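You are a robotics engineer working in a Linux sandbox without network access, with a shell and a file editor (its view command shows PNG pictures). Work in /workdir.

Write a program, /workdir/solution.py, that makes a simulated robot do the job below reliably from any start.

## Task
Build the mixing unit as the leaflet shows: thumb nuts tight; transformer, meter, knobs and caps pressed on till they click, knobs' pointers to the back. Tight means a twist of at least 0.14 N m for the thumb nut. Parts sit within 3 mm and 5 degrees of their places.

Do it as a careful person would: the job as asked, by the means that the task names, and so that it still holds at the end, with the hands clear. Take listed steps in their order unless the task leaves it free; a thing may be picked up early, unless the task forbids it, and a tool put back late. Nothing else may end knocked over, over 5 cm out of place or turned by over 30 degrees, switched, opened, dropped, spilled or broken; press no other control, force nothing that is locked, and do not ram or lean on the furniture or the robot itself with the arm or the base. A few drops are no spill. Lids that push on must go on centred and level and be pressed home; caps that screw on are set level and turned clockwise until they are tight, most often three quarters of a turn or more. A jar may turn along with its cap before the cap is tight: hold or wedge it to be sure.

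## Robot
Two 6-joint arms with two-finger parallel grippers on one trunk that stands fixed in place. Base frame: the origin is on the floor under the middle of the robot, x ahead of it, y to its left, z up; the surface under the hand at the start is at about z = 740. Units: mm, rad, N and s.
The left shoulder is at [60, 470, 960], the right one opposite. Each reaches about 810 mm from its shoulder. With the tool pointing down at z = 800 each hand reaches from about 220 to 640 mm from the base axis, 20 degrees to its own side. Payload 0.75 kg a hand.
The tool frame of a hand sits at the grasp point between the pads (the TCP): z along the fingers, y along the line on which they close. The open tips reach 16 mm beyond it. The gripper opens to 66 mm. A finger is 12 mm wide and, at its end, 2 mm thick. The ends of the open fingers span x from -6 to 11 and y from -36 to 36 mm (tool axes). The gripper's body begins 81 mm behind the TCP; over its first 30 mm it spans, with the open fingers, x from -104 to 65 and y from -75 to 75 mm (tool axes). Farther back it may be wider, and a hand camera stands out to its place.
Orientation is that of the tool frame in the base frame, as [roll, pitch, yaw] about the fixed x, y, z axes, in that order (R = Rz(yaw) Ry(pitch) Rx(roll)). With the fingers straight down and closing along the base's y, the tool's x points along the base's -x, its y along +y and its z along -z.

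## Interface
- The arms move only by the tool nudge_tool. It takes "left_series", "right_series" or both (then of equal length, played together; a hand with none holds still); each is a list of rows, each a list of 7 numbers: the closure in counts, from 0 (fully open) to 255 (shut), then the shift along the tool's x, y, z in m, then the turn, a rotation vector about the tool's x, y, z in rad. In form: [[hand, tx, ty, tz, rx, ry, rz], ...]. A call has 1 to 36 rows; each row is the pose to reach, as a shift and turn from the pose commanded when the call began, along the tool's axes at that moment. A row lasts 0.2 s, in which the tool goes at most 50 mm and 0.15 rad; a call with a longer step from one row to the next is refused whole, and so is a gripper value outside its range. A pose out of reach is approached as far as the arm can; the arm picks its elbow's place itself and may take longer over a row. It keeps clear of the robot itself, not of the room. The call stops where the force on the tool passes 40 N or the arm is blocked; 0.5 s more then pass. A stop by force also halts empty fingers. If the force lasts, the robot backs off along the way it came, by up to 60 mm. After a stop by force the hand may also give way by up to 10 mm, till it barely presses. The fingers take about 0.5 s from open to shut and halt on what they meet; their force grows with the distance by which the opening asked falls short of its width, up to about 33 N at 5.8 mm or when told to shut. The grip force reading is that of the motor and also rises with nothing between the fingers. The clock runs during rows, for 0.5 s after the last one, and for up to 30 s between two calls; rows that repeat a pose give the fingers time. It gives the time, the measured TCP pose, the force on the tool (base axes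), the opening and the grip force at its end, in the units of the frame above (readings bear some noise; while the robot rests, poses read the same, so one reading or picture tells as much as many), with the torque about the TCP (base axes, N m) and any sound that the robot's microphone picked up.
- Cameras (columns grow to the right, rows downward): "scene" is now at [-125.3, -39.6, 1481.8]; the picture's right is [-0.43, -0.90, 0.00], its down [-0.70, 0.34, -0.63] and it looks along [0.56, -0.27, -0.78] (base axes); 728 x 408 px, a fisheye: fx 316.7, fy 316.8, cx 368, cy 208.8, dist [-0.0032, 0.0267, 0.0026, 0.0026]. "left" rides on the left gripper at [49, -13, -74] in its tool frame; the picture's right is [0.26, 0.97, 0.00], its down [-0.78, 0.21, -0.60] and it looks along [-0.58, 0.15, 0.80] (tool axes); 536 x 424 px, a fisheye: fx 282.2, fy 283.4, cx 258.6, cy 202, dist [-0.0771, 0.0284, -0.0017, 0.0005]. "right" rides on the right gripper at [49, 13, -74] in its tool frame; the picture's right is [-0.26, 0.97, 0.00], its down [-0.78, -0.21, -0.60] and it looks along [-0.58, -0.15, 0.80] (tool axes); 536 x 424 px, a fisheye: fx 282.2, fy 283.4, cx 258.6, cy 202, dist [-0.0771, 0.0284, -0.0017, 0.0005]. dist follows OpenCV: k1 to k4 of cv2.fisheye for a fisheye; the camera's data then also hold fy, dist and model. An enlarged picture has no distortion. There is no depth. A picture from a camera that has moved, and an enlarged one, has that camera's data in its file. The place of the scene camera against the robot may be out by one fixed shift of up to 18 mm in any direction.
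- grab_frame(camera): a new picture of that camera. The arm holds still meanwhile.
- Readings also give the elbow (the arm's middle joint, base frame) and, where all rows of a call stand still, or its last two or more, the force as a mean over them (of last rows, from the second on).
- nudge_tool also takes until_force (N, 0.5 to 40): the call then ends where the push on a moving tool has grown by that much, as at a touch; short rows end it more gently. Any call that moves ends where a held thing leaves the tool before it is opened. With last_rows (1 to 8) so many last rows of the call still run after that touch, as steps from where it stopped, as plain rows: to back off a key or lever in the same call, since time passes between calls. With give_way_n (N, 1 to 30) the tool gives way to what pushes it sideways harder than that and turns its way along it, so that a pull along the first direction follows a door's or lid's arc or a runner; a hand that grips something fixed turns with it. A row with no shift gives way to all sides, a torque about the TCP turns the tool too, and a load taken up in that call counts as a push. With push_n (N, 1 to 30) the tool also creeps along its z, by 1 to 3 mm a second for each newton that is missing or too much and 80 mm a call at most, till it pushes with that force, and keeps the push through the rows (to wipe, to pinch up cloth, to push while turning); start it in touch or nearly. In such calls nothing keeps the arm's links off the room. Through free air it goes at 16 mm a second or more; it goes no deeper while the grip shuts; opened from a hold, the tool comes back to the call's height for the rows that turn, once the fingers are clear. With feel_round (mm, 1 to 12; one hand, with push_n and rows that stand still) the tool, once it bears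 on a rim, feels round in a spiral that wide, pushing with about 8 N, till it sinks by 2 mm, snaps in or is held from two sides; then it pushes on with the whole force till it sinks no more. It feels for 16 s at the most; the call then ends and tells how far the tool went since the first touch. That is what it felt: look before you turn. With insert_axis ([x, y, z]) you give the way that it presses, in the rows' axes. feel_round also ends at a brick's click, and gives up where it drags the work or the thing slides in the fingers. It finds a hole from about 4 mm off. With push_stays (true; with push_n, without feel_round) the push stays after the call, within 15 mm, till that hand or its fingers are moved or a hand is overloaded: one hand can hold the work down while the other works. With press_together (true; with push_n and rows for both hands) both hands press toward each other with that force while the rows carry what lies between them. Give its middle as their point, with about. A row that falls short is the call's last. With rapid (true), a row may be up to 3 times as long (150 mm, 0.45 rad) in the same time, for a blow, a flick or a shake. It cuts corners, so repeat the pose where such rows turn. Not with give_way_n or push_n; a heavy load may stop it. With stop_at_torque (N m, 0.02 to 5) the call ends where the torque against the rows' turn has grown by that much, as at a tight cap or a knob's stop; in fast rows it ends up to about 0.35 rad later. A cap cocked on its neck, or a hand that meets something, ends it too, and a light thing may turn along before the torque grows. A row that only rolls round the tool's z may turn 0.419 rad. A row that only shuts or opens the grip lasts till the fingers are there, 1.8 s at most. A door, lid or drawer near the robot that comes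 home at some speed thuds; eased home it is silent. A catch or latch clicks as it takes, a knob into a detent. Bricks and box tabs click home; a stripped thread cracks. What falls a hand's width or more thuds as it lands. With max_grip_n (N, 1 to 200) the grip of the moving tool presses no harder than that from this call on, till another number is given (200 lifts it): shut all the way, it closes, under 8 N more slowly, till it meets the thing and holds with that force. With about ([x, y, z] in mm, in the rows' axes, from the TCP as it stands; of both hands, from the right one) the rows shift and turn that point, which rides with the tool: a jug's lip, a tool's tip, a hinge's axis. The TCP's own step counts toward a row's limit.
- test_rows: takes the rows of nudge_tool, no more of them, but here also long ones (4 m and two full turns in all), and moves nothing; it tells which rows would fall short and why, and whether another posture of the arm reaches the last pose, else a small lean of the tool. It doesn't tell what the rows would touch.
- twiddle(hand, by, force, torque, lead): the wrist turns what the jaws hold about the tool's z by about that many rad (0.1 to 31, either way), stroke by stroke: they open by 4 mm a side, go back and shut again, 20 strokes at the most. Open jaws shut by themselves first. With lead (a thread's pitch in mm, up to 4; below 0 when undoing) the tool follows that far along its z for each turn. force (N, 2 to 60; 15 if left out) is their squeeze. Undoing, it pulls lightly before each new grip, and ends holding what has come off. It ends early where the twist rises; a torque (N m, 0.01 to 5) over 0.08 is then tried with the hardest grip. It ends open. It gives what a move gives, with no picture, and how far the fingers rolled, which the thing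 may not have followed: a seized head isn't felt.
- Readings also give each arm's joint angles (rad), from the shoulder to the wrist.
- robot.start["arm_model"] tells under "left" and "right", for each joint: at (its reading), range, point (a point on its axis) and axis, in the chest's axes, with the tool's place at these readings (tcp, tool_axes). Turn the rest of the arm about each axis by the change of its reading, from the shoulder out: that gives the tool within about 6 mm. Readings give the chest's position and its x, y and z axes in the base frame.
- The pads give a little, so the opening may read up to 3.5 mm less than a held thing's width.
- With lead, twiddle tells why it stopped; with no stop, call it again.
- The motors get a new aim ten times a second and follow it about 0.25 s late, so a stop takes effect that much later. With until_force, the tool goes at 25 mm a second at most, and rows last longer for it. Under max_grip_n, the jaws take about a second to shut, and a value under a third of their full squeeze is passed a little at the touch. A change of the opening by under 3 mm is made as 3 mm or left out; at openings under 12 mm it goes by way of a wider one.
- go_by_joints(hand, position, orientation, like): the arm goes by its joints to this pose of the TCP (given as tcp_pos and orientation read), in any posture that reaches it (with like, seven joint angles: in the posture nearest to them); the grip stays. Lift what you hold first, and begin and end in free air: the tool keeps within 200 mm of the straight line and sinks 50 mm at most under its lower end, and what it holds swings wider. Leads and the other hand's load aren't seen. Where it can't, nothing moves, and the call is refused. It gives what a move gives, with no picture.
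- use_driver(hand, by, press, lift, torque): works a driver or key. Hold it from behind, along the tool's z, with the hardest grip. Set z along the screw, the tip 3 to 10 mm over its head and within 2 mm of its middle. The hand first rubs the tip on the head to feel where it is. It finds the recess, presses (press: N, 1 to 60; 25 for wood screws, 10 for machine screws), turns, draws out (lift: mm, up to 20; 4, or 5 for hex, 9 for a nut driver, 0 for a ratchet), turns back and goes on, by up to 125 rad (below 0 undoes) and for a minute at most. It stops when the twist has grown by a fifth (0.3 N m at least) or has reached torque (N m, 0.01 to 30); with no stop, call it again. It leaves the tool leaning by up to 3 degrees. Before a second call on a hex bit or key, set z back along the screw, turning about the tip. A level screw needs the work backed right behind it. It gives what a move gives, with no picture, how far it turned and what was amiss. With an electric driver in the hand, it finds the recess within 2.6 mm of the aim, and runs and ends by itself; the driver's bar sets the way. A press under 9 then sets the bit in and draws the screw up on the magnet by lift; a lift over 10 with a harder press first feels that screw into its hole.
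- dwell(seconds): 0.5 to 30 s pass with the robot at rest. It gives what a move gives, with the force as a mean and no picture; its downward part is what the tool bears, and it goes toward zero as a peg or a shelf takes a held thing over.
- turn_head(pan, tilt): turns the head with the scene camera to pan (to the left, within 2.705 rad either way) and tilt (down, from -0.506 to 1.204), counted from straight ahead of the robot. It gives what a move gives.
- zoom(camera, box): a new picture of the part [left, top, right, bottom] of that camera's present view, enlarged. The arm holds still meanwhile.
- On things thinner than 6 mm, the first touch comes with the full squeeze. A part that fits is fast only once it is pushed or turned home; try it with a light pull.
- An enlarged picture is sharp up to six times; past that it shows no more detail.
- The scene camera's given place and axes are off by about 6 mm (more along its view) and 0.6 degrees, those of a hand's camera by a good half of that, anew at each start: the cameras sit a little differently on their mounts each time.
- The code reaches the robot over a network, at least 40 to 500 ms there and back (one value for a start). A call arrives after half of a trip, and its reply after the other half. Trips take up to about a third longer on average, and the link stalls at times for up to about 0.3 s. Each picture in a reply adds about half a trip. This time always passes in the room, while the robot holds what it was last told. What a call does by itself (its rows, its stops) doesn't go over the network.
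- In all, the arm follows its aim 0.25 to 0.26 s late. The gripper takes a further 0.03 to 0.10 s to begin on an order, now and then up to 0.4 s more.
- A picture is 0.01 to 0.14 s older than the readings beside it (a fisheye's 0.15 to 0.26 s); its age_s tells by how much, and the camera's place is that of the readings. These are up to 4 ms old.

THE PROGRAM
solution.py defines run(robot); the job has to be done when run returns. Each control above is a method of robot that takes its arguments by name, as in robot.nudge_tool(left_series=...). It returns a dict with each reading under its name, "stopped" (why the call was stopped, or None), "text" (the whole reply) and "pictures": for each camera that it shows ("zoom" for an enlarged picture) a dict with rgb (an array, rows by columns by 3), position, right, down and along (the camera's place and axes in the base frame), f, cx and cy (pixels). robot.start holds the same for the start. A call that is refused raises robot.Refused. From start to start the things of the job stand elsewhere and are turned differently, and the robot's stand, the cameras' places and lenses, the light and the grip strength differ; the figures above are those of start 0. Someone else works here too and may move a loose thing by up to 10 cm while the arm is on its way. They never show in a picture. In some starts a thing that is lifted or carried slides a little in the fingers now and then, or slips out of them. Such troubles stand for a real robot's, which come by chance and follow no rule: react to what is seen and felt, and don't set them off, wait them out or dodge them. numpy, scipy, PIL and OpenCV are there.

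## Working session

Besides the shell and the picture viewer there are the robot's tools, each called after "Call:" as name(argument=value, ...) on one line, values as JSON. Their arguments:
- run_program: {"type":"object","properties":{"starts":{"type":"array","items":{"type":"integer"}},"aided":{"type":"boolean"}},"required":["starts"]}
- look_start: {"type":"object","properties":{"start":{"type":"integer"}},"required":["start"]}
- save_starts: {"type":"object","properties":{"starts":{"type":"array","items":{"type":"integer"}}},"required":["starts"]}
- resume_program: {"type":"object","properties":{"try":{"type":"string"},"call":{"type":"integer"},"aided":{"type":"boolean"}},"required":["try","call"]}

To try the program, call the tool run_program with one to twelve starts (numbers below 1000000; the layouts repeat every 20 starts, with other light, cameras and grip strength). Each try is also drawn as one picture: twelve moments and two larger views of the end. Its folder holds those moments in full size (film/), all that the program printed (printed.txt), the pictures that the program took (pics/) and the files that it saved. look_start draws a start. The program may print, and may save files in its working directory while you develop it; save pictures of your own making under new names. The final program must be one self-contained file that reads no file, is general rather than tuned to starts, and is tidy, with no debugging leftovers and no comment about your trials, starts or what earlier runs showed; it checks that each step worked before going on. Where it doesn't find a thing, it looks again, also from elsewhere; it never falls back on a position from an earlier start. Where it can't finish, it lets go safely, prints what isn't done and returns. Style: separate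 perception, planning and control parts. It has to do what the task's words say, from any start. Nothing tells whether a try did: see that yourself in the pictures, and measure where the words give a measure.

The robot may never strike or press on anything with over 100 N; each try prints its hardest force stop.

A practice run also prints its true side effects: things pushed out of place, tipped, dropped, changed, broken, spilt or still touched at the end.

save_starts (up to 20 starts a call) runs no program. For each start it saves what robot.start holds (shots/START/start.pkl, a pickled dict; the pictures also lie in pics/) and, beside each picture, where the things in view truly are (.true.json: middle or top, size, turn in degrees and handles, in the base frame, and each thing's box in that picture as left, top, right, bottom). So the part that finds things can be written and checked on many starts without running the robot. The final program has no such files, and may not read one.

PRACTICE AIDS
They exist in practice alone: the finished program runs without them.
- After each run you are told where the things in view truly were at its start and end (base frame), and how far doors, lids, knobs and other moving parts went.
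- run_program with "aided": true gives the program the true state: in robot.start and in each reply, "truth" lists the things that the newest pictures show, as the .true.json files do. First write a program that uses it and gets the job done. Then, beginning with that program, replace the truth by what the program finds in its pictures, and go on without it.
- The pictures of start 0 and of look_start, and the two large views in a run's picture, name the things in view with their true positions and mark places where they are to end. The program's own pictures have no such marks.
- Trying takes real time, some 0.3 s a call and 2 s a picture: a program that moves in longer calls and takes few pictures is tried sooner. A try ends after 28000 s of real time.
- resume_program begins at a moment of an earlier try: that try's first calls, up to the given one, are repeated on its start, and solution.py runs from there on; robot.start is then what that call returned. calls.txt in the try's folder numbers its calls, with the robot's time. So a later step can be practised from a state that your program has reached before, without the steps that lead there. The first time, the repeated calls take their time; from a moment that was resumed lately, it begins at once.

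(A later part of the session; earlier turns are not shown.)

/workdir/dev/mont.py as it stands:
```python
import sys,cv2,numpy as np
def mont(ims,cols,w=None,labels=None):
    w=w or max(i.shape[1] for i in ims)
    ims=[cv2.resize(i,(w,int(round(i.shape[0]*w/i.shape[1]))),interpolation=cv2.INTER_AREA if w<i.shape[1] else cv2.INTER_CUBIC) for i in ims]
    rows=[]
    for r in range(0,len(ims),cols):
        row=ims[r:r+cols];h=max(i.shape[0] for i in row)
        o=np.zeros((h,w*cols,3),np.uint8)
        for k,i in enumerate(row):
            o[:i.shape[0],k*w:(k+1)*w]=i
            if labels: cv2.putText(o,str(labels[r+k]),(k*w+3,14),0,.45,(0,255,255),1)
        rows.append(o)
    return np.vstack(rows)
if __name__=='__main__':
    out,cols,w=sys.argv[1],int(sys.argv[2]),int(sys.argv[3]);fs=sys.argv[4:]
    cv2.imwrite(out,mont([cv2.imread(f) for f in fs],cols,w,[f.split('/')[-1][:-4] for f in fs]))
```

Call:
run_program(starts=[3013,3006,3015,301,302,303,304,307,308,309,310], aided=true)

```text
start 3013: the program ran to its end; ended at 1022 s after 536 calls; force stops 0; side effects: none; picture: runs/056_start3013/film.png
truly, at the start (base frame, mm): circuit board middle [534.0, 57.0, 771.0], turned -90.0 degrees; mixing unit panel middle [529.0, -548.0, 766.0], turned -90.0 degrees; copper transformer middle [361.0, 150.0, 760.0], turned 49.0 degrees; level meter middle [342.0, -31.0, 760.0], turned -82.0 degrees; gain knob middle [366.0, -632.0, 756.0], turned 172.0 degrees; fader cap middle [400.0, -490.0, 755.0], turned -129.0 degrees; thumb nut middle [303.0, 173.0, 754.0], turned 175.0 degrees; gain knob middle [291.0, -589.0, 756.0], turned -140.0 degrees; fader cap middle [313.0, -465.0, 755.0], turned 58.0 degrees; thumb nut middle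 [392.0, 205.0, 746.0], turned -108.0 degrees; gain knob middle [413.0, -605.0, 756.0], turned 108.0 degrees; fader cap middle [291.0, -544.0, 755.0], turned -104.0 degrees; thumb nut middle [408.0, 24.0, 754.0], turned -56.0 degrees; gain knob middle [411.0, -452.0, 756.0], turned -99.0 degrees; fader cap middle [321.0, -683.0, 755.0], turned 89.0 degrees; thumb nut middle [290.0, 9.0, 754.0], turned 112.0 degrees
truly, at the end (base frame, mm): circuit board middle [442.0, -248.0, 783.0], turned -91.0 degrees; mixing unit panel middle [443.0, -247.0, 809.0], turned -91.0 degrees; copper transformer middle [500.0, -224.0, 774.0], turned -142.0 degrees; level meter middle [469.0, -323.0, 779.0], turned -91.0 degrees; gain knob middle [366.0, -632.0, 756.0], turned 172.0 degrees; fader cap middle [400.0, -490.0, 755.0], turned -129.0 degrees; thumb nut middle [303.0, 173.0, 754.0], turned 175.0 degrees; gain knob middle [291.0, -589.0, 756.0], turned -140.0 degrees; fader cap middle [313.0, -465.0, 755.0], turned 58.0 degrees; thumb nut middle [392.0, 205.0, 746.0], turned -108.0 degrees; gain knob middle [413.0, -605.0, 756.0], turned 108.0 degrees; fader cap middle [291.0, -544.0, 755.0], turned -104.0 degrees; thumb nut middle [408.0, 24.0, 754.0], turned -56.0 degrees; gain knob middle [411.0, -452.0, 756.0], turned -99.0 degrees; fader cap middle [321.0, -683.0, 755.0], turned 89.0 degrees; thumb nut middle [290.0, 9.0, 754.0], turned 112.0 degrees
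Trouble: the board has slipped out of the grip.
Trouble: the meter has slipped out of the grip.
Trouble: the transformer has slipped out of the grip.

start 3006: the program ran to its end; ended at 1447 s after 644 calls; force stops 0; side effects: none; picture: runs/056_start3006/film.png
truly, at the start (base frame, mm): circuit board middle [534.0, -43.0, 771.0], turned -90.0 degrees; mixing unit panel middle [529.0, -648.0, 766.0], turned -90.0 degrees; copper transformer middle [296.0, -14.0, 760.0], turned 95.0 degrees; level meter middle [445.0, 99.0, 758.0], turned -153.0 degrees; gain knob middle [270.0, -790.0, 750.0], turned 113.0 degrees; fader cap middle [379.0, -658.0, 755.0], turned -107.0 degrees; thumb nut middle [424.0, -54.0, 754.0], turned 115.0 degrees; gain knob middle [389.0, -533.0, 756.0], turned -98.0 degrees; fader cap middle [404.0, -776.0, 755.0], turned 10.0 degrees; thumb nut middle [510.0, 103.0, 750.0], turned 178.0 degrees; gain knob middle [303.0, -677.0, 756.0], turned 69.0 degrees; fader cap middle [384.0, -727.0, 755.0], turned -124.0 degrees; thumb nut middle [372.0, -57.0, 754.0], turned -65.0 degrees; gain knob middle [340.0, -604.0, 756.0], turned -128.0 degrees; fader cap middle [294.0, -544.0, 755.0], turned 129.0 degrees; thumb nut middle [381.0, 52.0, 754.0], turned 46.0 degrees
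truly, at the end (base frame, mm): circuit board middle [470.0, -348.0, 783.0], turned -90.0 degrees; mixing unit panel middle [470.0, -347.0, 809.0], turned -90.0 degrees; copper transformer middle [528.0, -322.0, 774.0], turned 91.0 degrees; level meter middle [498.0, -422.0, 779.0], turned -89.0 degrees; gain knob middle [270.0, -790.0, 750.0], turned 113.0 degrees; fader cap middle [379.0, -658.0, 755.0], turned -107.0 degrees; thumb nut middle [424.0, -54.0, 754.0], turned 115.0 degrees; gain knob middle [389.0, -533.0, 756.0], turned -98.0 degrees; fader cap middle [404.0, -776.0, 755.0], turned 10.0 degrees; gain knob middle [303.0, -677.0, 756.0], turned 69.0 degrees; fader cap middle [384.0, -727.0, 755.0], turned -124.0 degrees; thumb nut middle [372.0, -57.0, 754.0], turned -65.0 degrees; gain knob middle [340.0, -604.0, 756.0], turned -128.0 degrees; fader cap middle [294.0, -544.0, 755.0], turned 129.0 degrees; thumb nut middle [381.0, 52.0, 754.0], turned 46.0 degrees; master knob middle [386.0, -176.0, 756.0], turned 62.0 degrees
truly, parts that move: teal mailer front wall turns from 90 (shut) to 0 (open) degrees: 0 at the start, 0 to 0 on the way, 0 at the end
Trouble: the board has slipped out of the grip.
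Trouble: the meter has slipped out of the grip.
Trouble: the transformer has slipped out of the grip.

start 3015: the program ran to its end; ended at 825 s after 464 calls; force stops 0; side effects: none; picture: runs/056_start3015/film.png
truly, at the start (base frame, mm): circuit board middle [534.0, 157.0, 771.0], turned -90.0 degrees; mixing unit panel middle [529.0, -448.0, 766.0], turned -90.0 degrees; copper transformer middle [408.0, 110.0, 760.0], turned -108.0 degrees; level meter middle [341.0, 339.0, 752.0], turned 75.0 degrees; gain knob middle [397.0, -519.0, 756.0], turned -39.0 degrees; fader cap middle [354.0, -556.0, 755.0], turned -56.0 degrees; thumb nut middle [306.0, 110.0, 754.0], turned 148.0 degrees; gain knob middle [362.0, -333.0, 756.0], turned 29.0 degrees; fader cap middle [369.0, -383.0, 755.0], turned 38.0 degrees; thumb nut middle [383.0, 172.0, 754.0], turned -14.0 degrees; gain knob middle [307.0, -584.0, 756.0], turned -21.0 degrees; fader cap middle [358.0, -513.0, 755.0], turned -81.0 degrees; thumb nut middle [359.0, 280.0, 754.0], turned 99.0 degrees; gain knob middle [414.0, -388.0, 756.0], turned 163.0 degrees; fader cap middle [301.0, -367.0, 755.0], turned 147.0 degrees; thumb nut middle [440.0, 304.0, 750.0], turned -3.0 degrees
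truly, at the end (base frame, mm): circuit board middle [387.0, -146.0, 783.0], turned -92.0 degrees; mixing unit panel middle [529.0, -448.0, 766.0], turned -90.0 degrees; copper transformer middle [457.0, -230.0, 773.0], turned 28.0 degrees; level meter middle [412.0, -221.0, 779.0], turned -92.0 degrees; thumb nut middle [306.0, 110.0, 754.0], turned 148.0 degrees; thumb nut middle [383.0, 172.0, 754.0], turned -14.0 degrees; gain knob middle [307.0, -584.0, 756.0], turned -21.0 degrees; thumb nut middle [359.0, 280.0, 754.0], turned 99.0 degrees; fader cap middle [301.0, -367.0, 755.0], turned 147.0 degrees; thumb nut middle [440.0, 304.0, 750.0], turned -3.0 degrees; master knob middle [398.0, 66.0, 756.0], turned 166.0 degrees
truly, parts that move: teal mailer front wall turns from 90 (shut) to 0 (open) degrees: 0 at the start, 0 to 0 on the way, 0 at the end; teal mailer left front ear turns from 90 (shut) to 0 (open) degrees: -0 at the start, -0 to -0 on the way, -0 at the end
Trouble: the board has slipped out of the grip.
Trouble: the meter has slipped out of the grip.
Trouble: the transformer has slipped out of the grip.
Trouble: the transformer is out of reach.
Trouble: the transformer is out of reach.
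Trouble: the transformer is out of reach.

start 301: the program ran to its end; ended at 2537 s after 1593 calls; force stops 0; side effects: none; picture: runs/056_start301/film.png
truly, at the start (base frame, mm): circuit board middle [534.0, 57.0, 771.0], turned -90.0 degrees; mixing unit panel middle [529.0, -548.0, 766.0], turned -90.0 degrees; copper transformer middle [443.0, 221.0, 751.0], turned 2.0 degrees; level meter middle [358.0, 116.0, 760.0], turned 151.0 degrees; gain knob middle [292.0, -702.0, 748.0], turned -14.0 degrees; fader cap middle [373.0, -670.0, 755.0], turned 38.0 degrees; thumb nut middle [389.0, 204.0, 750.0], turned -175.0 degrees; gain knob middle [273.0, -499.0, 750.0], turned -97.0 degrees; fader cap middle [346.0, -622.0, 755.0], turned -11.0 degrees; thumb nut middle [395.0, 23.0, 754.0], turned 8.0 degrees; gain knob middle [332.0, -469.0, 756.0], turned -132.0 degrees; fader cap middle [387.0, -439.0, 755.0], turned 117.0 degrees; thumb nut middle [296.0, 85.0, 754.0], turned -162.0 degrees; gain knob middle [301.0, -657.0, 756.0], turned 135.0 degrees; fader cap middle [410.0, -487.0, 755.0], turned -146.0 degrees; thumb nut middle [317.0, -38.0, 754.0], turned 67.0 degrees
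truly, at the end (base frame, mm): circuit board middle [459.0, -241.0, 783.0], turned -88.0 degrees; mixing unit panel middle [460.0, -240.0, 809.0], turned -88.0 degrees; level meter middle [489.0, -314.0, 779.0], turned -87.0 degrees; fader cap middle [410.0, -162.0, 803.0], turned 93.0 degrees; thumb nut middle [378.0, -126.0, 801.0], turned -124.0 degrees; fader cap middle [428.0, -198.0, 803.0], turned 94.0 degrees; fader cap middle [407.0, -234.0, 803.0], turned 92.0 degrees; thumb nut middle [540.0, -355.0, 801.0], turned 132.0 degrees; fader cap middle [424.0, -270.0, 803.0], turned -87.0 degrees; thumb nut middle [532.0, -121.0, 801.0], turned 43.0 degrees; master knob middle [421.0, -316.0, 804.0], turned -88.0 degrees
truly, parts that move: teal mailer front wall turns from 90 (shut) to 0 (open) degrees: 0 at the start, 0 to 0 on the way, 0 at the end
Trouble: the board is not where it was.

start 302: the program ran to its end; ended at 3307 s after 1630 calls; force stops 0; side effects: none; picture: runs/056_start302/film.png
truly, at the start (base frame, mm): circuit board middle [584.0, 57.0, 771.0], turned -90.0 degrees; mixing unit panel middle [579.0, -548.0, 766.0], turned -90.0 degrees; copper transformer middle [362.0, 188.0, 760.0], turned 95.0 degrees; level meter middle [452.0, 191.0, 760.0], turned 114.0 degrees; gain knob middle [441.0, -554.0, 756.0], turned 96.0 degrees; fader cap middle [321.0, -633.0, 747.0], turned -160.0 degrees; thumb nut middle [373.0, 36.0, 754.0], turned 95.0 degrees; gain knob middle [344.0, -518.0, 756.0], turned -84.0 degrees; fader cap middle [410.0, -662.0, 755.0], turned 123.0 degrees; thumb nut middle [348.0, 114.0, 754.0], turned 90.0 degrees; gain knob middle [460.0, -674.0, 756.0], turned 43.0 degrees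; fader cap middle [406.0, -489.0, 755.0], turned -76.0 degrees; thumb nut middle [426.0, 79.0, 754.0], turned -131.0 degrees; gain knob middle [399.0, -602.0, 756.0], turned -163.0 degrees; fader cap middle [450.0, -440.0, 755.0], turned -94.0 degrees; thumb nut middle [360.0, -16.0, 754.0], turned -178.0 degrees
truly, at the end (base frame, mm): circuit board middle [511.0, -236.0, 783.0], turned -89.0 degrees; mixing unit panel middle [512.0, -235.0, 809.0], turned -89.0 degrees; level meter middle [541.0, -310.0, 779.0], turned -88.0 degrees; gain knob middle [531.0, -156.0, 804.0], turned -89.0 degrees; fader cap middle [463.0, -157.0, 803.0], turned 92.0 degrees; thumb nut middle [437.0, -355.0, 801.0], turned 30.0 degrees; gain knob middle [532.0, -192.0, 804.0], turned -88.0 degrees; fader cap middle [480.0, -193.0, 803.0], turned 92.0 degrees; thumb nut middle [591.0, -351.0, 801.0], turned 20.0 degrees; gain knob middle [533.0, -228.0, 804.0], turned -88.0 degrees; fader cap middle [459.0, -230.0, 803.0], turned -88.0 degrees; thumb nut middle [431.0, -121.0, 801.0], turned -154.0 degrees; gain knob middle [533.0, -264.0, 804.0], turned -89.0 degrees; fader cap middle [475.0, -265.0, 803.0], turned -87.0 degrees; thumb nut middle [585.0, -117.0, 801.0], turned 155.0 degrees; master knob middle [473.0, -311.0, 804.0], turned -89.0 degrees
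truly, parts that move: teal mailer left front ear turns from 90 (shut) to 0 (open) degrees: -0 at the start, -0 to -0 on the way, -0 at the end; teal mailer front wall turns from 90 (shut) to 0 (open) degrees: 0 at the start, 0 to 0 on the way, 0 at the end

start 303: the program ran to its end; ended at 2302 s after 1544 calls; force stops 0; side effects: none; picture: runs/056_start303/film.png
truly, at the start (base frame, mm): circuit board middle [534.0, 107.0, 771.0], turned -90.0 degrees; mixing unit panel middle [529.0, -498.0, 766.0], turned -90.0 degrees; copper transformer middle [350.0, 260.0, 751.0], turned -1.0 degrees; level meter middle [386.0, 104.0, 760.0], turned -3.0 degrees; gain knob middle [358.0, -445.0, 756.0], turned -38.0 degrees; fader cap middle [298.0, -498.0, 755.0], turned 117.0 degrees; thumb nut middle [426.0, 149.0, 754.0], turned 133.0 degrees; gain knob middle [414.0, -394.0, 756.0], turned -178.0 degrees; fader cap middle [305.0, -612.0, 755.0], turned -131.0 degrees; thumb nut middle [382.0, 195.0, 754.0], turned 58.0 degrees; gain knob middle [390.0, -633.0, 756.0], turned -141.0 degrees; fader cap middle [315.0, -552.0, 755.0], turned 113.0 degrees; thumb nut middle [385.0, 57.0, 754.0], turned 28.0 degrees; gain knob middle [347.0, -506.0, 756.0], turned -57.0 degrees; fader cap middle [331.0, -398.0, 755.0], turned -101.0 degrees; thumb nut middle [315.0, 155.0, 754.0], turned 148.0 degrees
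truly, at the end (base frame, mm): circuit board middle [465.0, -200.0, 783.0], turned -88.0 degrees; mixing unit panel middle [466.0, -199.0, 809.0], turned -88.0 degrees; level meter middle [495.0, -273.0, 779.0], turned -87.0 degrees; thumb nut middle [546.0, -314.0, 801.0], turned 61.0 degrees; thumb nut middle [385.0, -85.0, 801.0], turned 8.0 degrees; fader cap middle [413.0, -193.0, 803.0], turned 93.0 degrees; thumb nut middle [539.0, -80.0, 801.0], turned 10.0 degrees; fader cap middle [430.0, -229.0, 803.0], turned -87.0 degrees; master knob middle [427.0, -275.0, 804.0], turned -89.0 degrees
truly, parts that move: teal mailer front wall turns from 90 (shut) to 0 (open) degrees: 0 at the start, 0 to 0 on the way, 0 at the end; teal mailer left front ear turns from 90 (shut) to 0 (open) degrees: -0 at the start, -0 to -0 on the way, -0 at the end

start 304: the program ran to its end; ended at 2492 s after 1638 calls; force stops 1, the hardest at 40 N; side effects: none; picture: runs/056_start304/film.png
truly, at the start (base frame, mm): circuit board middle [534.0, 57.0, 771.0], turned -90.0 degrees; mixing unit panel middle [529.0, -548.0, 766.0], turned -90.0 degrees; copper transformer middle [270.0, 151.0, 751.0], turned -92.0 degrees; level meter middle [366.0, 105.0, 760.0], turned 146.0 degrees; gain knob middle [389.0, -488.0, 756.0], turned 165.0 degrees; fader cap middle [330.0, -649.0, 755.0], turned -131.0 degrees; thumb nut middle [330.0, 59.0, 754.0], turned -138.0 degrees; gain knob middle [297.0, -440.0, 756.0], turned -124.0 degrees; fader cap middle [408.0, -582.0, 755.0], turned -73.0 degrees; thumb nut middle [454.0, 186.0, 754.0], turned 95.0 degrees; gain knob middle [389.0, -676.0, 756.0], turned 4.0 degrees; fader cap middle [337.0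, -517.0, 755.0], turned 12.0 degrees; thumb nut middle [335.0, 181.0, 754.0], turned 110.0 degrees; gain knob middle [404.0, -638.0, 756.0], turned -17.0 degrees; fader cap middle [297.0, -493.0, 755.0], turned -61.0 degrees; thumb nut middle [300.0, -30.0, 754.0], turned 0.0 degrees
truly, at the end (base frame, mm): circuit board middle [454.0, -252.0, 783.0], turned -89.0 degrees; mixing unit panel middle [455.0, -251.0, 809.0], turned -89.0 degrees; level meter middle [483.0, -325.0, 779.0], turned -89.0 degrees; gain knob middle [474.0, -171.0, 804.0], turned -89.0 degrees; fader cap middle [406.0, -173.0, 803.0], turned -88.0 degrees; thumb nut middle [379.0, -370.0, 801.0], turned 168.0 degrees; gain knob middle [475.0, -207.0, 804.0], turned -89.0 degrees; fader cap middle [423.0, -208.0, 803.0], turned -88.0 degrees; thumb nut middle [375.0, -136.0, 801.0], turned -137.0 degrees; gain knob middle [476.0, -243.0, 804.0], turned -89.0 degrees; fader cap middle [402.0, -245.0, 803.0], turned 91.0 degrees; thumb nut middle [533.0, -367.0, 801.0], turned 30.0 degrees; gain knob middle [476.0, -279.0, 804.0], turned -90.0 degrees; fader cap middle [418.0, -280.0, 803.0], turned -89.0 degrees; thumb nut middle [529.0, -133.0, 801.0], turned -42.0 degrees; master knob middle [415.0, -326.0, 804.0], turned -89.0 degrees
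Trouble: the board has slipped out of the grip.
Trouble: the hand was stopped on its way.
Trouble: the arm was stopped on its way.

start 307: the program ran to its end; ended at 2081 s after 1374 calls; force stops 1, the hardest at 40 N; side effects: none; picture: runs/056_start307/film.png
truly, at the start (base frame, mm): circuit board middle [534.0, 7.0, 771.0], turned -90.0 degrees; mixing unit panel middle [529.0, -598.0, 766.0], turned -90.0 degrees; copper transformer middle [416.0, -15.0, 760.0], turned -111.0 degrees; level meter middle [339.0, 137.0, 760.0], turned -114.0 degrees; gain knob middle [402.0, -620.0, 756.0], turned -38.0 degrees; fader cap middle [295.0, -633.0, 755.0], turned -167.0 degrees; thumb nut middle [292.0, 27.0, 754.0], turned -85.0 degrees; gain knob middle [393.0, -503.0, 756.0], turned -110.0 degrees; fader cap middle [403.0, -703.0, 755.0], turned -29.0 degrees; thumb nut middle [400.0, 156.0, 746.0], turned -11.0 degrees; gain knob middle [336.0, -642.0, 756.0], turned 145.0 degrees; fader cap middle [301.0, -564.0, 755.0], turned 141.0 degrees; thumb nut middle [406.0, 92.0, 754.0], turned 11.0 degrees; gain knob middle [304.0, -733.0, 756.0], turned 141.0 degrees; fader cap middle [335.0, -512.0, 755.0], turned -120.0 degrees; thumb nut middle [341.0, -411.0, 754.0], turned 171.0 degrees
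truly, at the end (base frame, mm): circuit board middle [469.0, -295.0, 783.0], turned -89.0 degrees; mixing unit panel middle [470.0, -294.0, 809.0], turned -89.0 degrees; level meter middle [498.0, -368.0, 779.0], turned -88.0 degrees; gain knob middle [489.0, -214.0, 804.0], turned -89.0 degrees; fader cap middle [421.0, -216.0, 803.0], turned -88.0 degrees; gain knob middle [490.0, -250.0, 804.0], turned -88.0 degrees; fader cap middle [438.0, -251.0, 803.0], turned 92.0 degrees; thumb nut middle [390.0, -179.0, 801.0], turned -46.0 degrees; gain knob middle [491.0, -286.0, 804.0], turned -89.0 degrees; fader cap middle [417.0, -288.0, 803.0], turned 92.0 degrees; thumb nut middle [548.0, -410.0, 801.0], turned -72.0 degrees; fader cap middle [433.0, -323.0, 803.0], turned -88.0 degrees; thumb nut middle [544.0, -176.0, 801.0], turned 131.0 degrees; master knob middle [430.0, -369.0, 804.0], turned -89.0 degrees
truly, parts that move: teal mailer front wall turns from 90 (shut) to 0 (open) degrees: 0 at the start, 0 to 0 on the way, 0 at the end; teal mailer left front ear turns from 90 (shut) to 0 (open) degrees: -0 at the start, -0 to -0 on the way, -0 at the end

start 308: the program ran to its end; ended at 2467 s after 1527 calls; force stops 0; side effects: none; picture: runs/056_start308/film.png
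truly, at the start (base frame, mm): circuit board middle [534.0, 57.0, 771.0], turned -90.0 degrees; mixing unit panel middle [529.0, -548.0, 766.0], turned -90.0 degrees; copper transformer middle [396.0, 183.0, 760.0], turned 14.0 degrees; level meter middle [377.0, 93.0, 760.0], turned -95.0 degrees; gain knob middle [292.0, -629.0, 756.0], turned -86.0 degrees; fader cap middle [380.0, -666.0, 755.0], turned -105.0 degrees; thumb nut middle [307.0, 78.0, 754.0], turned 41.0 degrees; gain knob middle [378.0, -604.0, 756.0], turned 100.0 degrees; fader cap middle [298.0, -564.0, 755.0], turned -30.0 degrees; thumb nut middle [457.0, 201.0, 748.0], turned -126.0 degrees; gain knob middle [338.0, -455.0, 756.0], turned -157.0 degrees; fader cap middle [358.0, -550.0, 755.0], turned -116.0 degrees; thumb nut middle [294.0, 29.0, 754.0], turned 151.0 degrees; gain knob middle [411.0, -496.0, 756.0], turned 130.0 degrees; fader cap middle [284.0, -452.0, 754.0], turned 116.0 degrees; thumb nut middle [323.0, 146.0, 754.0], turned 144.0 degrees
truly, at the end (base frame, mm): circuit board middle [458.0, -258.0, 783.0], turned -88.0 degrees; mixing unit panel middle [459.0, -256.0, 809.0], turned -88.0 degrees; level meter middle [488.0, -331.0, 779.0], turned -88.0 degrees; gain knob middle [477.0, -177.0, 804.0], turned -88.0 degrees; fader cap middle [409.0, -179.0, 803.0], turned -88.0 degrees; thumb nut middle [384.0, -377.0, 801.0], turned -21.0 degrees; fader cap middle [426.0, -214.0, 803.0], turned 92.0 degrees; thumb nut middle [378.0, -143.0, 801.0], turned -151.0 degrees; fader cap middle [406.0, -251.0, 803.0], turned -88.0 degrees; thumb nut middle [531.0, -138.0, 801.0], turned 111.0 degrees; gain knob middle [481.0, -285.0, 804.0], turned -88.0 degrees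; fader cap middle [423.0, -287.0, 803.0], turned -88.0 degrees; thumb nut middle [538.0, -372.0, 801.0], turned 72.0 degrees; master knob middle [420.0, -333.0, 804.0], turned -87.0 degrees
truly, parts that move: teal mailer front wall turns from 90 (shut) to 0 (open) degrees: 0 at the start, 0 to 0 on the way, 0 at the end
Trouble: the hand was stopped on its way.
Trouble: the fingers did not close on the meter as they should.

start 309: the program ran to its end; ended at 2713 s after 1556 calls; force stops 0; side effects: none; picture: runs/056_start309/film.png
truly, at the start (base frame, mm): circuit board middle [534.0, 57.0, 771.0], turned -90.0 degrees; mixing unit panel middle [529.0, -548.0, 766.0], turned -90.0 degrees; copper transformer middle [432.0, 115.0, 760.0], turned 99.0 degrees; level meter middle [291.0, 208.0, 757.0], turned -108.0 degrees; gain knob middle [317.0, -672.0, 756.0], turned 110.0 degrees; fader cap middle [335.0, -568.0, 755.0], turned 175.0 degrees; thumb nut middle [321.0, 8.0, 754.0], turned -99.0 degrees; gain knob middle [389.0, -433.0, 756.0], turned -98.0 degrees; fader cap middle [352.0, -483.0, 755.0], turned 158.0 degrees; thumb nut middle [396.0, 205.0, 746.0], turned -64.0 degrees; gain knob middle [403.0, -637.0, 756.0], turned -122.0 degrees; fader cap middle [280.0, -528.0, 747.0], turned -3.0 degrees; thumb nut middle [528.0, 225.0, 746.0], turned -95.0 degrees; gain knob middle [399.0, -591.0, 756.0], turned -42.0 degrees; fader cap middle [347.0, -443.0, 755.0], turned -105.0 degrees; thumb nut middle [415.0, 10.0, 754.0], turned 66.0 degrees
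truly, at the end (base frame, mm): circuit board middle [447.0, -248.0, 783.0], turned -86.0 degrees; mixing unit panel middle [449.0, -247.0, 809.0], turned -86.0 degrees; level meter middle [481.0, -320.0, 779.0], turned -86.0 degrees; gain knob middle [464.0, -167.0, 804.0], turned -85.0 degrees; fader cap middle [396.0, -172.0, 803.0], turned -85.0 degrees; thumb nut middle [516.0, -125.0, 801.0], turned -173.0 degrees; gain knob middle [466.0, -202.0, 804.0], turned -86.0 degrees; fader cap middle [414.0, -206.0, 803.0], turned 95.0 degrees; thumb nut middle [533.0, -359.0, 801.0], turned -84.0 degrees; gain knob middle [469.0, -238.0, 804.0], turned -86.0 degrees; fader cap middle [395.0, -244.0, 803.0], turned 95.0 degrees; thumb nut middle [363.0, -137.0, 801.0], turned -80.0 degrees; gain knob middle [471.0, -274.0, 804.0], turned -85.0 degrees; fader cap middle [414.0, -279.0, 803.0], turned -86.0 degrees; thumb nut middle [380.0, -370.0, 801.0], turned 28.0 degrees; master knob middle [413.0, -325.0, 804.0], turned -86.0 degrees
truly, parts that move: teal mailer front wall turns from 90 (shut) to 0 (open) degrees: 0 at the start, 0 to 0 on the way, 0 at the end
Trouble: the fingers did not close on the thumb nut as they should.

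start 310: the program ran to its end; ended at 2445 s after 1463 calls; force stops 0; side effects: none; picture: runs/056_start310/film.png
truly, at the start (base frame, mm): circuit board middle [534.0, 107.0, 771.0], turned -90.0 degrees; mixing unit panel middle [529.0, -498.0, 766.0], turned -90.0 degrees; copper transformer middle [332.0, 65.0, 760.0], turned 3.0 degrees; level meter middle [403.0, 236.0, 760.0], turned 177.0 degrees; gain knob middle [411.0, -463.0, 756.0], turned 159.0 degrees; fader cap middle [401.0, -403.0, 755.0], turned 81.0 degrees; thumb nut middle [411.0, 86.0, 754.0], turned 33.0 degrees; gain knob middle [324.0, -613.0, 756.0], turned 9.0 degrees; fader cap middle [400.0, -567.0, 755.0], turned 99.0 degrees; thumb nut middle [338.0, 105.0, 754.0], turned 102.0 degrees; gain knob middle [380.0, -503.0, 756.0], turned 18.0 degrees; fader cap middle [296.0, -493.0, 755.0], turned 167.0 degrees; thumb nut middle [390.0, 139.0, 754.0], turned -48.0 degrees; gain knob middle [394.0, -615.0, 756.0], turned -85.0 degrees; fader cap middle [362.0, -413.0, 755.0], turned 34.0 degrees; thumb nut middle [323.0, 162.0, 754.0], turned -173.0 degrees
truly, at the end (base frame, mm): circuit board middle [461.0, -205.0, 783.0], turned -88.0 degrees; mixing unit panel middle [462.0, -204.0, 809.0], turned -88.0 degrees; level meter middle [491.0, -278.0, 779.0], turned -88.0 degrees; gain knob middle [480.0, -124.0, 804.0], turned -88.0 degrees; fader cap middle [412.0, -127.0, 803.0], turned 92.0 degrees; thumb nut middle [388.0, -325.0, 801.0], turned 38.0 degrees; gain knob middle [481.0, -160.0, 804.0], turned -88.0 degrees; fader cap middle [429.0, -162.0, 803.0], turned 93.0 degrees; thumb nut middle [534.0, -85.0, 801.0], turned 37.0 degrees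; gain knob middle [483.0, -196.0, 804.0], turned -88.0 degrees; fader cap middle [409.0, -199.0, 803.0], turned -88.0 degrees; thumb nut middle [380.0, -91.0, 801.0], turned -68.0 degrees; gain knob middle [484.0, -232.0, 804.0], turned -88.0 degrees; fader cap middle [426.0, -234.0, 803.0], turned 92.0 degrees; thumb nut middle [542.0, -319.0, 801.0], turned 147.0 degrees; master knob middle [423.0, -280.0, 804.0], turned -88.0 degrees
truly, parts that move: teal mailer front wall turns from 90 (shut) to 0 (open) degrees: 0 at the start, 0 to 0 on the way, 0 at the end
```

```bash
cd /workdir; for s in 301 302 303 304 307 308 309 310 3013 3006; do echo "== $s"; grep -a "STEP\|TROUBLE\|END\|abandon\|askew\|force on the tool\|opened\| left [01]\.\|DROP" runs/056_start$s/out.txt | awk '/STEP/{st=$4;next}{print st " :: " $0}' | cut -c1-160; done
```

```text
== 301
2 :: [151 432s] TROUBLE the board is not where it was
5 :: [405 962s]     opened [ 1.51 -4.4   3.87 -4.01  0.35 -5.2 ] [-2.5, -2.7, -0.2]
5 :: [408 968s]     left 0.95 [ 0.78  0.73 -0.43  3.44 -0.97  4.09] [-2.2, -2.1, -0.4]
19 :: [1593 2672s] END 19
== 302
4 :: [289 759s] relay transformer left 1.84 [0, 14] [404.24 -59.37 750.35] 0.9702957262759965
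5 :: [403 948s]     opened [ 1.64 -4.55  4.03  1.39 -1.81 -9.9 ] [-0.6, -2.2, -1.1]
5 :: [406 955s]     left 0.95 [ 0.25  0.56 -0.81  0.13 -6.96  2.68] [-0.4, -0.1, -1.1]
8 :: [760 1675s] relay thumb nut left 0.42 [0, 0] [371.25  22.56 748.02] 1.0
9 :: [954 2003s] relay thumb nut left 0.37 [1, 0] [371.25  22.56 748.02] 1.0
19 :: [1630 2951s] END 19
== 303
5 :: [390 680s]     opened [ 1.89 -4.    4.08 -3.77  1.99 -6.67] [-2.1, -3.2, 0.1]
5 :: [393 686s]     left 0.93 [ 0.76  1.19 -0.98 -0.83 -8.09  6.27] [-0.3, -0.1, 0.2]
7 :: [575 1042s] relay thumb nut left 0.46 [0, 0] [312.74  32.84 747.99] 1.0
8 :: [771 1325s] relay thumb nut left 0.37 [0, 0] [312.74  32.84 747.99] 1.0
9 :: [972 1577s] relay thumb nut left 0.67 [0, 0] [312.74  32.84 747.99] 1.0
19 :: [1544 2243s] END 19
== 304
2 :: [156 373s] TROUBLE the board has slipped out of the grip
2 :: [156 373s]    abandon board 5.0 27 [526.94  71.11 778.53]
2 :: [168 883s]    askew board 0.87 [ 87.24 309.33  -0.3    2.38   0.64  27.06]
4 :: [300 1098s] TROUBLE the hand was stopped on its way
4 :: [384 1208s]    >> nudge_tool stopped in row 7 (right hand): the force on the tool passed its limit at 40 N (the readings are from after the stop); the comm
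5 :: [444 1281s]     opened [ 1.81 -2.42  5.13 -1.13 -6.91 -4.91] [-2.6, -1.5, 1.1]
5 :: [447 1285s]     left 0.95 [ 1.4   1.19 -0.4   0.1  -3.72  2.22] [1.6, 1.8, 0.1]
8 :: [795 1889s] relay thumb nut left 0.59 [0, 0] [318.34  46.17 748.02] 1.0
9 :: [982 2174s] relay thumb nut left 0.79 [0, 0] [338.39  36.27 748.02] 1.0
9 :: [995 2184s] TROUBLE the arm was stopped on its way
19 :: [1638 2940s] END 19
== 307
5 :: [293 608s]     opened [ 1.02 -3.99  4.55  0.11  0.89 -2.69] [-1.7, -1.9, 1.4]
5 :: [296 612s]     left 0.95 [-0.6   1.59  0.32  0.1  -3.59  3.  ] [-1.2, -1.3, -1.0]
8 :: [651 1228s] relay thumb nut left 0.38 [1, 0] [350.25  16.48 748.04] 1.0
9 :: [839 1492s] relay thumb nut left 0.59 [0, 0] [350.25  16.48 748.04] 1.0
17 :: [1316 2068s]    >> nudge_tool stopped in row 1 (right hand): the force on the tool passed its limit at 40 N (the readings are from after the stop); the co
19 :: [1374 2117s] END 19
== 308
2 :: [159 412s] TROUBLE the hand was stopped on its way
2 :: [159 412s]    abandon board 0.0 99 [529.45  56.38 849.95]
2 :: [170 944s]    askew board 0.87 [ 69.48 285.05  -0.28   2.57   2.87  23.33]
3 :: [244 1059s] TROUBLE the fingers did not close on the meter as they should
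4 :: [315 1153s] relay transformer left 0.74 [0, 0] [362.3   13.47 748.  ] 1.0
5 :: [411 1247s]     opened [ 1.81 -3.77  5.11 -2.11 -5.04 -7.16] [-0.1, -1.8, -0.5]
5 :: [414 1252s]     left 0.95 [ 0.81  0.53 -0.57 -0.08 -2.15  2.31] [-1.2, -0.8, -0.2]
9 :: [939 2154s] relay thumb nut left 1.21 [9, 10] [322.88  41.22 749.74] 0.9702957262759965
19 :: [1527 2885s] END 19
== 309
4 :: [273 707s] relay transformer left 1.03 [12, 12] [342.54 -38.82 747.99] 1.0
5 :: [372 839s]     opened [ 1.56 -2.    5.04  1.54 -9.26 -5.07] [1.5, 0.0, -1.1]
5 :: [375 845s]     left 0.95 [ 0.12  0.78 -0.73  2.63 -6.31  2.28] [-0.5, 0.1, -0.3]
8 :: [714 1501s] relay thumb nut left 0.73 [0, 0] [322.25  61.12 748.  ] 1.0
8 :: [754 1534s] TROUBLE the fingers did not close on the thumb nut as they should
9 :: [936 1866s] relay thumb nut left 1.42 [12, 12] [332.28  51.15 748.  ] 1.0
19 :: [1556 2672s] END 19
== 310
5 :: [395 789s]     opened [ 1.27 -1.27  4.36  0.14 -3.89 -2.92] [-2.3, -1.6, -0.2]
5 :: [398 795s]     left 0.92 [-0.35  0.75 -1.    5.48 -3.46  1.57] [-0.6, -0.7, -0.3]
9 :: [919 1770s] relay thumb nut left 0.48 [0, 0] [324.28  34.55 747.98] 1.0
19 :: [1463 2486s] END 19
== 3013
2 :: [164 508s] DROP board
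2 :: [167 509s] TROUBLE the board has slipped out of the grip
2 :: [167 510s]    abandon board 0.0 87 [ 432.72 -266.59  893.77]
2 :: [177 1062s]    askew board 0.78 [-13.06 -16.05  32.09 -65.07 255.93  26.01]
3 :: [251 1163s] DROP meter [  0.96 -59.   119.7 ]
3 :: [253 1164s] TROUBLE the meter has slipped out of the grip
4 :: [316 1251s] relay transformer left 0.77 [0, 0] [350.74  19.54 747.99] 1.0
4 :: [357 1286s] DROP transformer [-34.76 -26.95 108.33]
4 :: [359 1288s] TROUBLE the transformer has slipped out of the grip
5 :: [506 1507s] DROP panel
5 :: [530 1538s]     opened [ 1.59 -1.87  4.85 -1.82 -7.08 -6.16] [-2.8, -2.1, 1.2]
5 :: [533 1543s]     left 0.95 [ 1.38  1.13 -0.86  2.43 -5.71  0.96] [-2.2, -1.7, -0.9]
5 :: [536 1546s] END 5
== 3006
2 :: [144 471s] DROP board
2 :: [147 473s] TROUBLE the board has slipped out of the grip
2 :: [147 473s]    abandon board 0.0 87 [ 460.29 -367.37  892.62]
2 :: [157 1044s]    askew board 0.79 [-14.17 -23.71  43.86 -70.05 101.86 -16.  ]
3 :: [287 1257s] DROP meter [ 12.61 -29.62 105.01]
3 :: [289 1258s] TROUBLE the meter has slipped out of the grip
4 :: [442 1528s] DROP transformer [-16.83  14.66 121.72]
4 :: [444 1529s] TROUBLE the transformer has slipped out of the grip
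5 :: [612 1846s] DROP panel
5 :: [638 1880s]     opened [ 0.55 -3.52  4.34 -0.75 -6.99 -9.96] [0.8, -2.1, -0.5]
5 :: [641 1885s]     left 0.95 [-0.24  1.26 -0.29  1.47 -2.12  0.26] [0.4, -0.4, 0.1]
5 :: [644 1887s] END 5
```

```bash
cd /workdir && grep -a -v "settle\|withheld\|parts \[" runs/056_start3015/out.txt | awk '/STEP 4/{f=1} f' | cut -c1-170 | head -50; python3 dev/mont.py /tmp/r92.png 3 500 $(ls runs/056_start3015/ov/*view.jpg | tail -3)
```

```text
[373 1290s] STEP 4 transformer
[373 1290s] case needs 0 [-1. -0. -0.]
[380 1298s]     view left ('transformer', 0.78, 70, array([409.1, 127.2, 760.3]), 0, 55, 99)
[385 1303s]     view left ('master knob', 0.94, 173, array([399.7,  83.1, 757.3]), 0, 120, 38)
[385 1303s] fit transformer 2.42 24
[393 1310s]     track 0.9 [ -2.21  -0.39  -0.74   0.99  -2.81 169.26]
[395 1311s]     at grip [-0.27 -0.77 -0.37 -3.92  2.84  0.37]
[400 1315s]     hold 0.93 [ 0.07  0.15  0.74 -1.91  1.95  0.83] 20.4 33.3
[402 1317s] DROP transformer [ 28.84 -86.09 117.35]
[404 1318s] TROUBLE the transformer has slipped out of the grip
[412 1327s]    refound case 0.81 [ 0.02 -0.3  -0.    0.02  0.05 -2.24]
[412 1327s]    refound panel 0.98 [-0.01  0.   -0.02  0.05 -0.   -0.04]
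[412 1333s] case needs 0 [-1. -0. -0.]
[427 1355s]     view right None
[431 1365s]     view right None
[436 1375s]     view right ('transformer', 0.88, 64, array([ 457.7, -213. ,  771.6]), 90, 10, 99)
[441 1381s]     view right ('transformer', 0.91, 78, array([ 458.6, -212.9,  772.5]), 90, 11, 99)
[446 1394s]     view right ('transformer', 0.64, 27, array([ 461.3, -224. ,  770.3]), 91, 32, 99)
[446 1413s] TROUBLE the transformer is out of reach
[454 1427s]    refound case 0.81 [ 0.01 -0.01  0.    0.02  0.05  0.08]
[454 1428s]    refound panel 0.98 [ 0.   -0.   -0.02  0.05 -0.    0.02]
[454 1432s] case needs 0 [-1. -0. -0.]
[454 1446s] TROUBLE the transformer is out of reach
[459 1455s]    refound case 0.81 [ 0.01  0.01 -0.    0.02  0.05 -0.05]
[459 1456s]    refound panel 0.98 [-0.   -0.   -0.02  0.05 -0.   -0.01]
[459 1460s] case needs 0 [-1. -0. -0.]
[459 1474s] TROUBLE the transformer is out of reach
[459 1474s] FAILED 4
[459 1474s] CHECKPOINT f4 call 459
[464 1483s]    refound case 0.81 [-0.    0.   -0.    0.02  0.05  0.08]
[464 1483s]    refound panel 0.98 [-0.    0.   -0.02  0.05 -0.   -0.  ]
[464 1486s] END 4
```

View /tmp/r92.png

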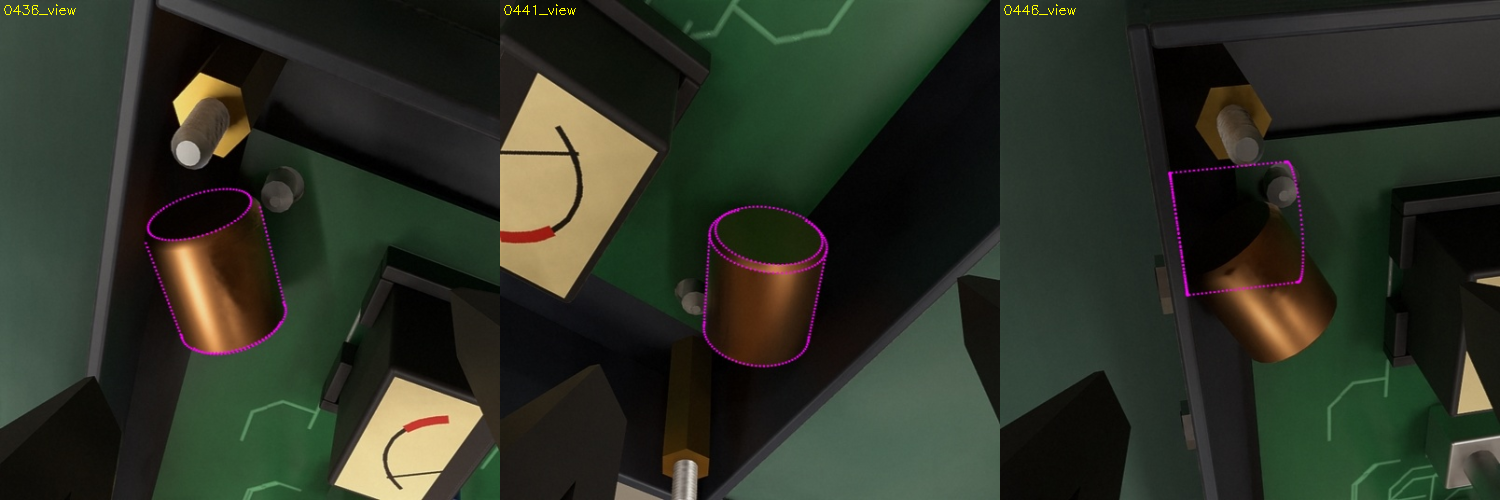

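```bash
cd /workdir && echo 304; grep -a -v "settle\|withheld\|parts \[" runs/056_start304/out.txt | awk '/STEP 2/{f=1} /STEP 5/{f=0} f' | grep -a -v "shove" | cut -c1-170 | head -90; echo 307;  grep -a -v "settle\|withheld\|parts \[" runs/056_start307/out.txt | awk '/STEP 17/{f=1} /STEP 18/{f=0} f' | cut -c1-170
```

```text
304
[126 339s] STEP 2 board
[126 339s] case needs 24 [-1. -0. -0.]
[130 345s]     sight case [0.77] 991 [-0.74  0.39  0.07 -0.01  4.92  0.05]
[145 364s]     sight case [0.77] 989 [-2.18 -0.69  0.29  1.24  4.48  3.03]
[145 364s] case needs 0 [-1. -0. -0.]
[145 364s] grip 0.8116673883970473 20.000000000314866
[149 367s]     sight board [0.77] 1015 [-0.82  0.79 -0.31  2.62  2.24 -1.14]
[153 369s]     at grip [-1.34 -0.68 -1.52 -4.46  8.57  4.09]
[156 373s] TROUBLE the board has slipped out of the grip
[156 373s]    abandon board 5.0 27 [526.94  71.11 778.53]
[168 389s]    refound case 0.85 [ 0.51 -0.31  0.03  0.03 -0.04 -1.76]
[168 391s]    refound board 0.87 [ 3.32  3.2  -3.55  4.57 -4.28  9.92]
[168 883s]    askew board 0.87 [ 87.24 309.33  -0.3    2.38   0.64  27.06]
[168 883s]    refound panel 0.98 [-0.15  0.02 -0.01  0.1  -0.04  0.  ]
[168 902s] case needs 0 [-1. -0. -0.]
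[168 902s] grip 0.8646177104532047 20.000000000314866
[172 915s]     sight board [0.78] 1006 [-0.73  0.61  0.03 -0.06  0.59 -1.41]
[175 917s]     at grip [-0.34 -0.11 -2.32  0.74  7.81  0.82]
[179 923s]     hold 0.74 [ 0.48 -0.13 -0.21  2.36  1.17  1.11] 15.4 30.0
[181 925s]     hold 0.74 [ 0.02  0.01  0.01  0.05  0.4  -0.29] 15.4 29.9
[183 930s]     hold 0.73 [ 0.06 -0.21 -0.32  2.34  2.26 -1.42] 15.4 29.9
[183 931s]     sight case [0.84] 190 [-1.69 -1.22 -0.44 -3.23  7.76 -0.89]
[185 934s]     hold 0.75 [ 0.03  0.14  0.24 -0.21 -2.3   0.85] 15.4 29.9
[185 934s]     sight case [0.83] 388 [ 1.56  2.77  1.35  4.71 -0.98  2.67]
[191 941s]     hold 0.69 [-0.55 -0.01  0.24  3.88 -5.63 -3.51] 15.4 30.1
[191 941s]    dip (0, 0) [ -0.9   -0.97   1.98 -12.77   8.87   1.53] [-0.5, 0.3, -2.0]
[193 949s]     hold 0.66 [ 0.35  0.04 -0.12 -9.63 -7.45  1.35] 15.4 29.8
[193 949s]    sunk [ 0.07  0.07  0.23 -3.78  0.04  0.63] [1.4, 1.1, -2.2]
[195 951s] CHECKPOINT s2 call 195
[195 951s] STEP 3 meter
[195 951s] case needs 2 [-1. -0. -0.]
[202 961s]     view left ('meter', 0.95, 99, array([360.8, 118.1, 760.5]), 90, 2, 0)
[206 967s]     view left ('meter', 0.99, 100, array([361. , 117.5, 760. ]), 89, 19, 0)
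[211 975s]     view left ('meter', 0.94, 222, array([361.4, 117.7, 760.1]), 89, 132, 80)
[215 981s]     view left ('thumb nut', 0.89, 82, array([325.4,  72. , 756.5]), 1, 79, 120)
[215 982s] relay meter left 2.54 [41, 35] [357.38  30.32 751.08] 0.9702957262759965
[221 988s]     track 0.72 [ -0.07  -0.29   1.01 -34.59  14.3  -15.16]
[223 989s]     at grip [ 0.86 -0.18  0.29  0.08 -5.83  0.57]
[228 1000s]     regrip 0.77 0.8 [ 0.11 -0.08 -0.18]
[228 1000s]     hold 0.77 [  0.69  -0.62  -1.44 -54.99  -1.9  -64.72] 31.2 30.1
[232 1006s]     put [-1.74  3.63 -1.49 14.    7.06 -3.7 ]
[240 1016s]     view left ('meter', 0.88, 186, array([356.1,  34.9, 764.8]), 0, 52, 58)
[240 1016s] fit meter 0.25 12
[248 1024s]     track 0.97 [-0.68 -0.3  -0.14  3.93 10.51  9.17]
[250 1026s]     at grip [-0.36  0.98  0.71  2.06 -1.96  4.02]
[255 1031s]     hold 0.86 [  -0.33    0.25   -0.31  -25.16   -5.19 -130.42] 31.0 30.1
[260 1038s]     hold 0.92 [ 0.06 -0.01  0.01  0.16  1.02  1.07] 31.0 30.2
[260 1038s]     sight case [0.88] 780 [-1.01 -0.65  0.18 -4.62  6.2  -1.2 ]
[260 1039s]     seat 0.88 469 [0.99 0.43 0.35] [0.03 0.02 0.07]
[263 1042s]    dip (0, 0) sunk 3.18 [-1.7  -0.7   4.32 -1.7   7.81 -1.16] [-2.5, -0.4, -0.5]
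[264 1044s]    sunk [-1.76 -0.36  0.84  3.14  3.8  -5.51]
[265 1047s]    press 8 [ 1.51  0.36  0.55  4.89 -6.11  2.74] [-0.2, 1.4, 1.0] 0
[266 1049s]    press 15 [ 0.62  0.2   0.46  2.92  0.99 -1.49] [-1.4, -0.7, 0.9] 0
[267 1052s]    >> nudge_tool heard: snap
[267 1052s]    press 22 [ 0.3  -0.   -0.64  2.88 -2.94 -6.58] [1.1, 0.8, -1.6] 1
[270 1054s]     sight case [0.81] 1051 [ 0.52 -0.41  0.22 -0.65 -1.9  -2.5 ]
[271 1056s]    mounted meter [0.91, 0.91, 0.4] [ 0.18  1.06  0.23  5.48 -3.79 -2.08] [([472.0, -322.0, 779.0], [762.0, 796.0], -91.0, 0)]
[271 1056s] CHECKPOINT s3 call 271
[271 1056s] STEP 4 transformer
[271 1056s] case needs 0 [-1. -0. -0.]
[277 1063s]     view left ('transformer', 0.83, 61, array([264.3, 163.1, 751.3]), 96, 10, 99)
[282 1070s]     view left ('transformer', 0.97, 73, array([265., 163., 751.]), 90, 0, 99)
[286 1076s]     view left ('transformer', 0.82, 57, array([264.6, 163.4, 751.3]), 96, 1, 99)
[290 1088s]     view left ('thumb nut', 0.63, 30, array([272.4, 184.9, 751.5]), 120, 19, 99)
[290 1090s] relay transformer left 3.16 [32, 50] [339.65  18.93 750.36] 0.9702957262759965
[295 1096s]     track 0.76 [  0.38   0.85  -1.01  -0.28 -61.5  -57.66]
[298 1097s]     at grip [ -0.03  -0.18   0.26 -12.84   9.23   5.44]
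[300 1098s]    >> nudge_tool stopped in row 7 (left hand): the held thing left the tool; the commanded pose is now the measured one
[300 1098s] TROUBLE the hand was stopped on its way
[309 1105s]    refound case 0.82 [ 0.43 -0.28 -0.03  0.05  0.04  1.41]
[309 1105s]    refound panel 0.98 [ 0.    0.   -0.01  0.09 -0.04 -0.  ]
[309 1112s] case needs 0 [-1. -0. -0.]
[314 1118s]     view left ('transformer', 0.85, 63, array([268.3, 183.2, 751.8]), 96, 5, 99)
[319 1126s]     view left ('transformer', 0.75, 65, array([268.9, 182.8, 751.2]), 91, 9, 99)
[323 1132s]     view left ('transformer', 0.81, 59, array([268.8, 183.3, 751.8]), 97, 3, 99)
[327 1144s]     view left ('yellow fader cap', 0.52, 29, array([283.5, 140. , 754.7]), 109, 6, 97)
[327 1146s] relay transformer left 2.9 [35, 42] [358.41  29.27 750.36] 0.9702957262759965
[332 1152s]     track 0.71 [  0.67   0.26   0.36  -6.49 -28.58  -8.65]
[334 1153s]     at grip [-0.74  0.03  0.7  -0.35  5.37 -0.76]
[338 1157s]     regrip 0.61 0.62 [ 0.08 -0.06 -0.11]
[338 1157s]     hold 0.61 [-0.03 -0.24 -0.91 -3.24 -5.56  4.52] 20.3 30.1
[342 1162s]     put [-1.71  1.06 -0.02  3.83  7.13 -0.47]
[349 1167s]     view left ('transformer', 0.81, 64, array([356.6,  29. , 760.3]), 1, 16, 99)
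[349 1169s] fit transformer 0.49 0
[357 1175s]     track 0.77 [  -0.25   -0.41   -0.21  -17.73   -0.13 -154.01]
[361 1177s]     at grip [-1.35 -1.02 -0.3  -2.58  4.82  2.92]
[366 1182s]     regrip 0.8 0.81 [-0.04 -0.03  0.09]
[366 1182s]     hold 0.8 [-0.53 -0.17  0.75  9.68  5.21 -0.1 ] 20.6 30.0
[372 1190s]     regrip 0.74 0.74 [ 0. -0.  0.]
[372 1190s]     hold 0.74 [ 0.13 -0.07 -0.08  9.25 -1.13 -0.15] 20.6 30.4
307
[1301 2058s] STEP 17 green fader cap
[1301 2058s] case needs 0 [-1. -0. -0.]
[1306 2062s]     view right ('green fader cap', 0.93, 133, array([ 311.1, -568.3,  755.6]), 1, 73, 125)
[1306 2062s] fit green fader cap 0.06 0
[1312 2066s]     track 0.77 [  0.02  -0.78  -1.03 -13.84   8.94  -6.05]
[1315 2067s]     at grip [-0.64  0.15  0.71  2.55  7.66  2.72]
[1316 2068s]    >> nudge_tool stopped in row 1 (right hand): the force on the tool passed its limit at 40 N (the readings are from after the stop); the commanded pose is 
[1320 2071s]     hold 0.91 [   4.18   -0.21   -0.22    3.96   -8.14 -151.87] 14.3 26.7
[1325 2075s]     hold 0.88 [  0.3   -0.13  -0.27   2.25 -11.52   4.84] 14.3 26.9
[1325 2076s]     sight case [0.76] 816 [ -0.61  -0.33  -0.01  -3.78 -12.99   2.78]
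[1325 2076s]     seat 0.71 224 [-0.23  0.35 -0.01] [0.06 0.04 0.15]
[1332 2081s]    dip (0, 0) sunk 3.48 [-0.33 -0.19  6.82  0.96  9.35 -2.23] [0.7, 1.0, 0.0]
[1333 2082s]    sunk [ 0.31  0.45  0.77  4.95  6.54 -2.73]
[1334 2085s]    >> nudge_tool heard: snap
[1334 2085s]    press 8 [ 0.12 -0.21 -0.11  1.93  0.11 -0.1 ] [-1.3, -0.3, 1.4] 1
[1337 2086s]     sight case [0.75] 863 [-0.12  0.68  0.23  2.73 -8.6   0.24]
[1338 2087s]    mounted green fader cap [0.85, 0.85, 0.86] [-0.02  0.05  0.27 -9.53  5.43  2.36] [([417.0, -287.0, 803.0], [796.0, 811.0], 92.0, 0)]
[1338 2087s] CHECKPOINT s17 call 1338
```

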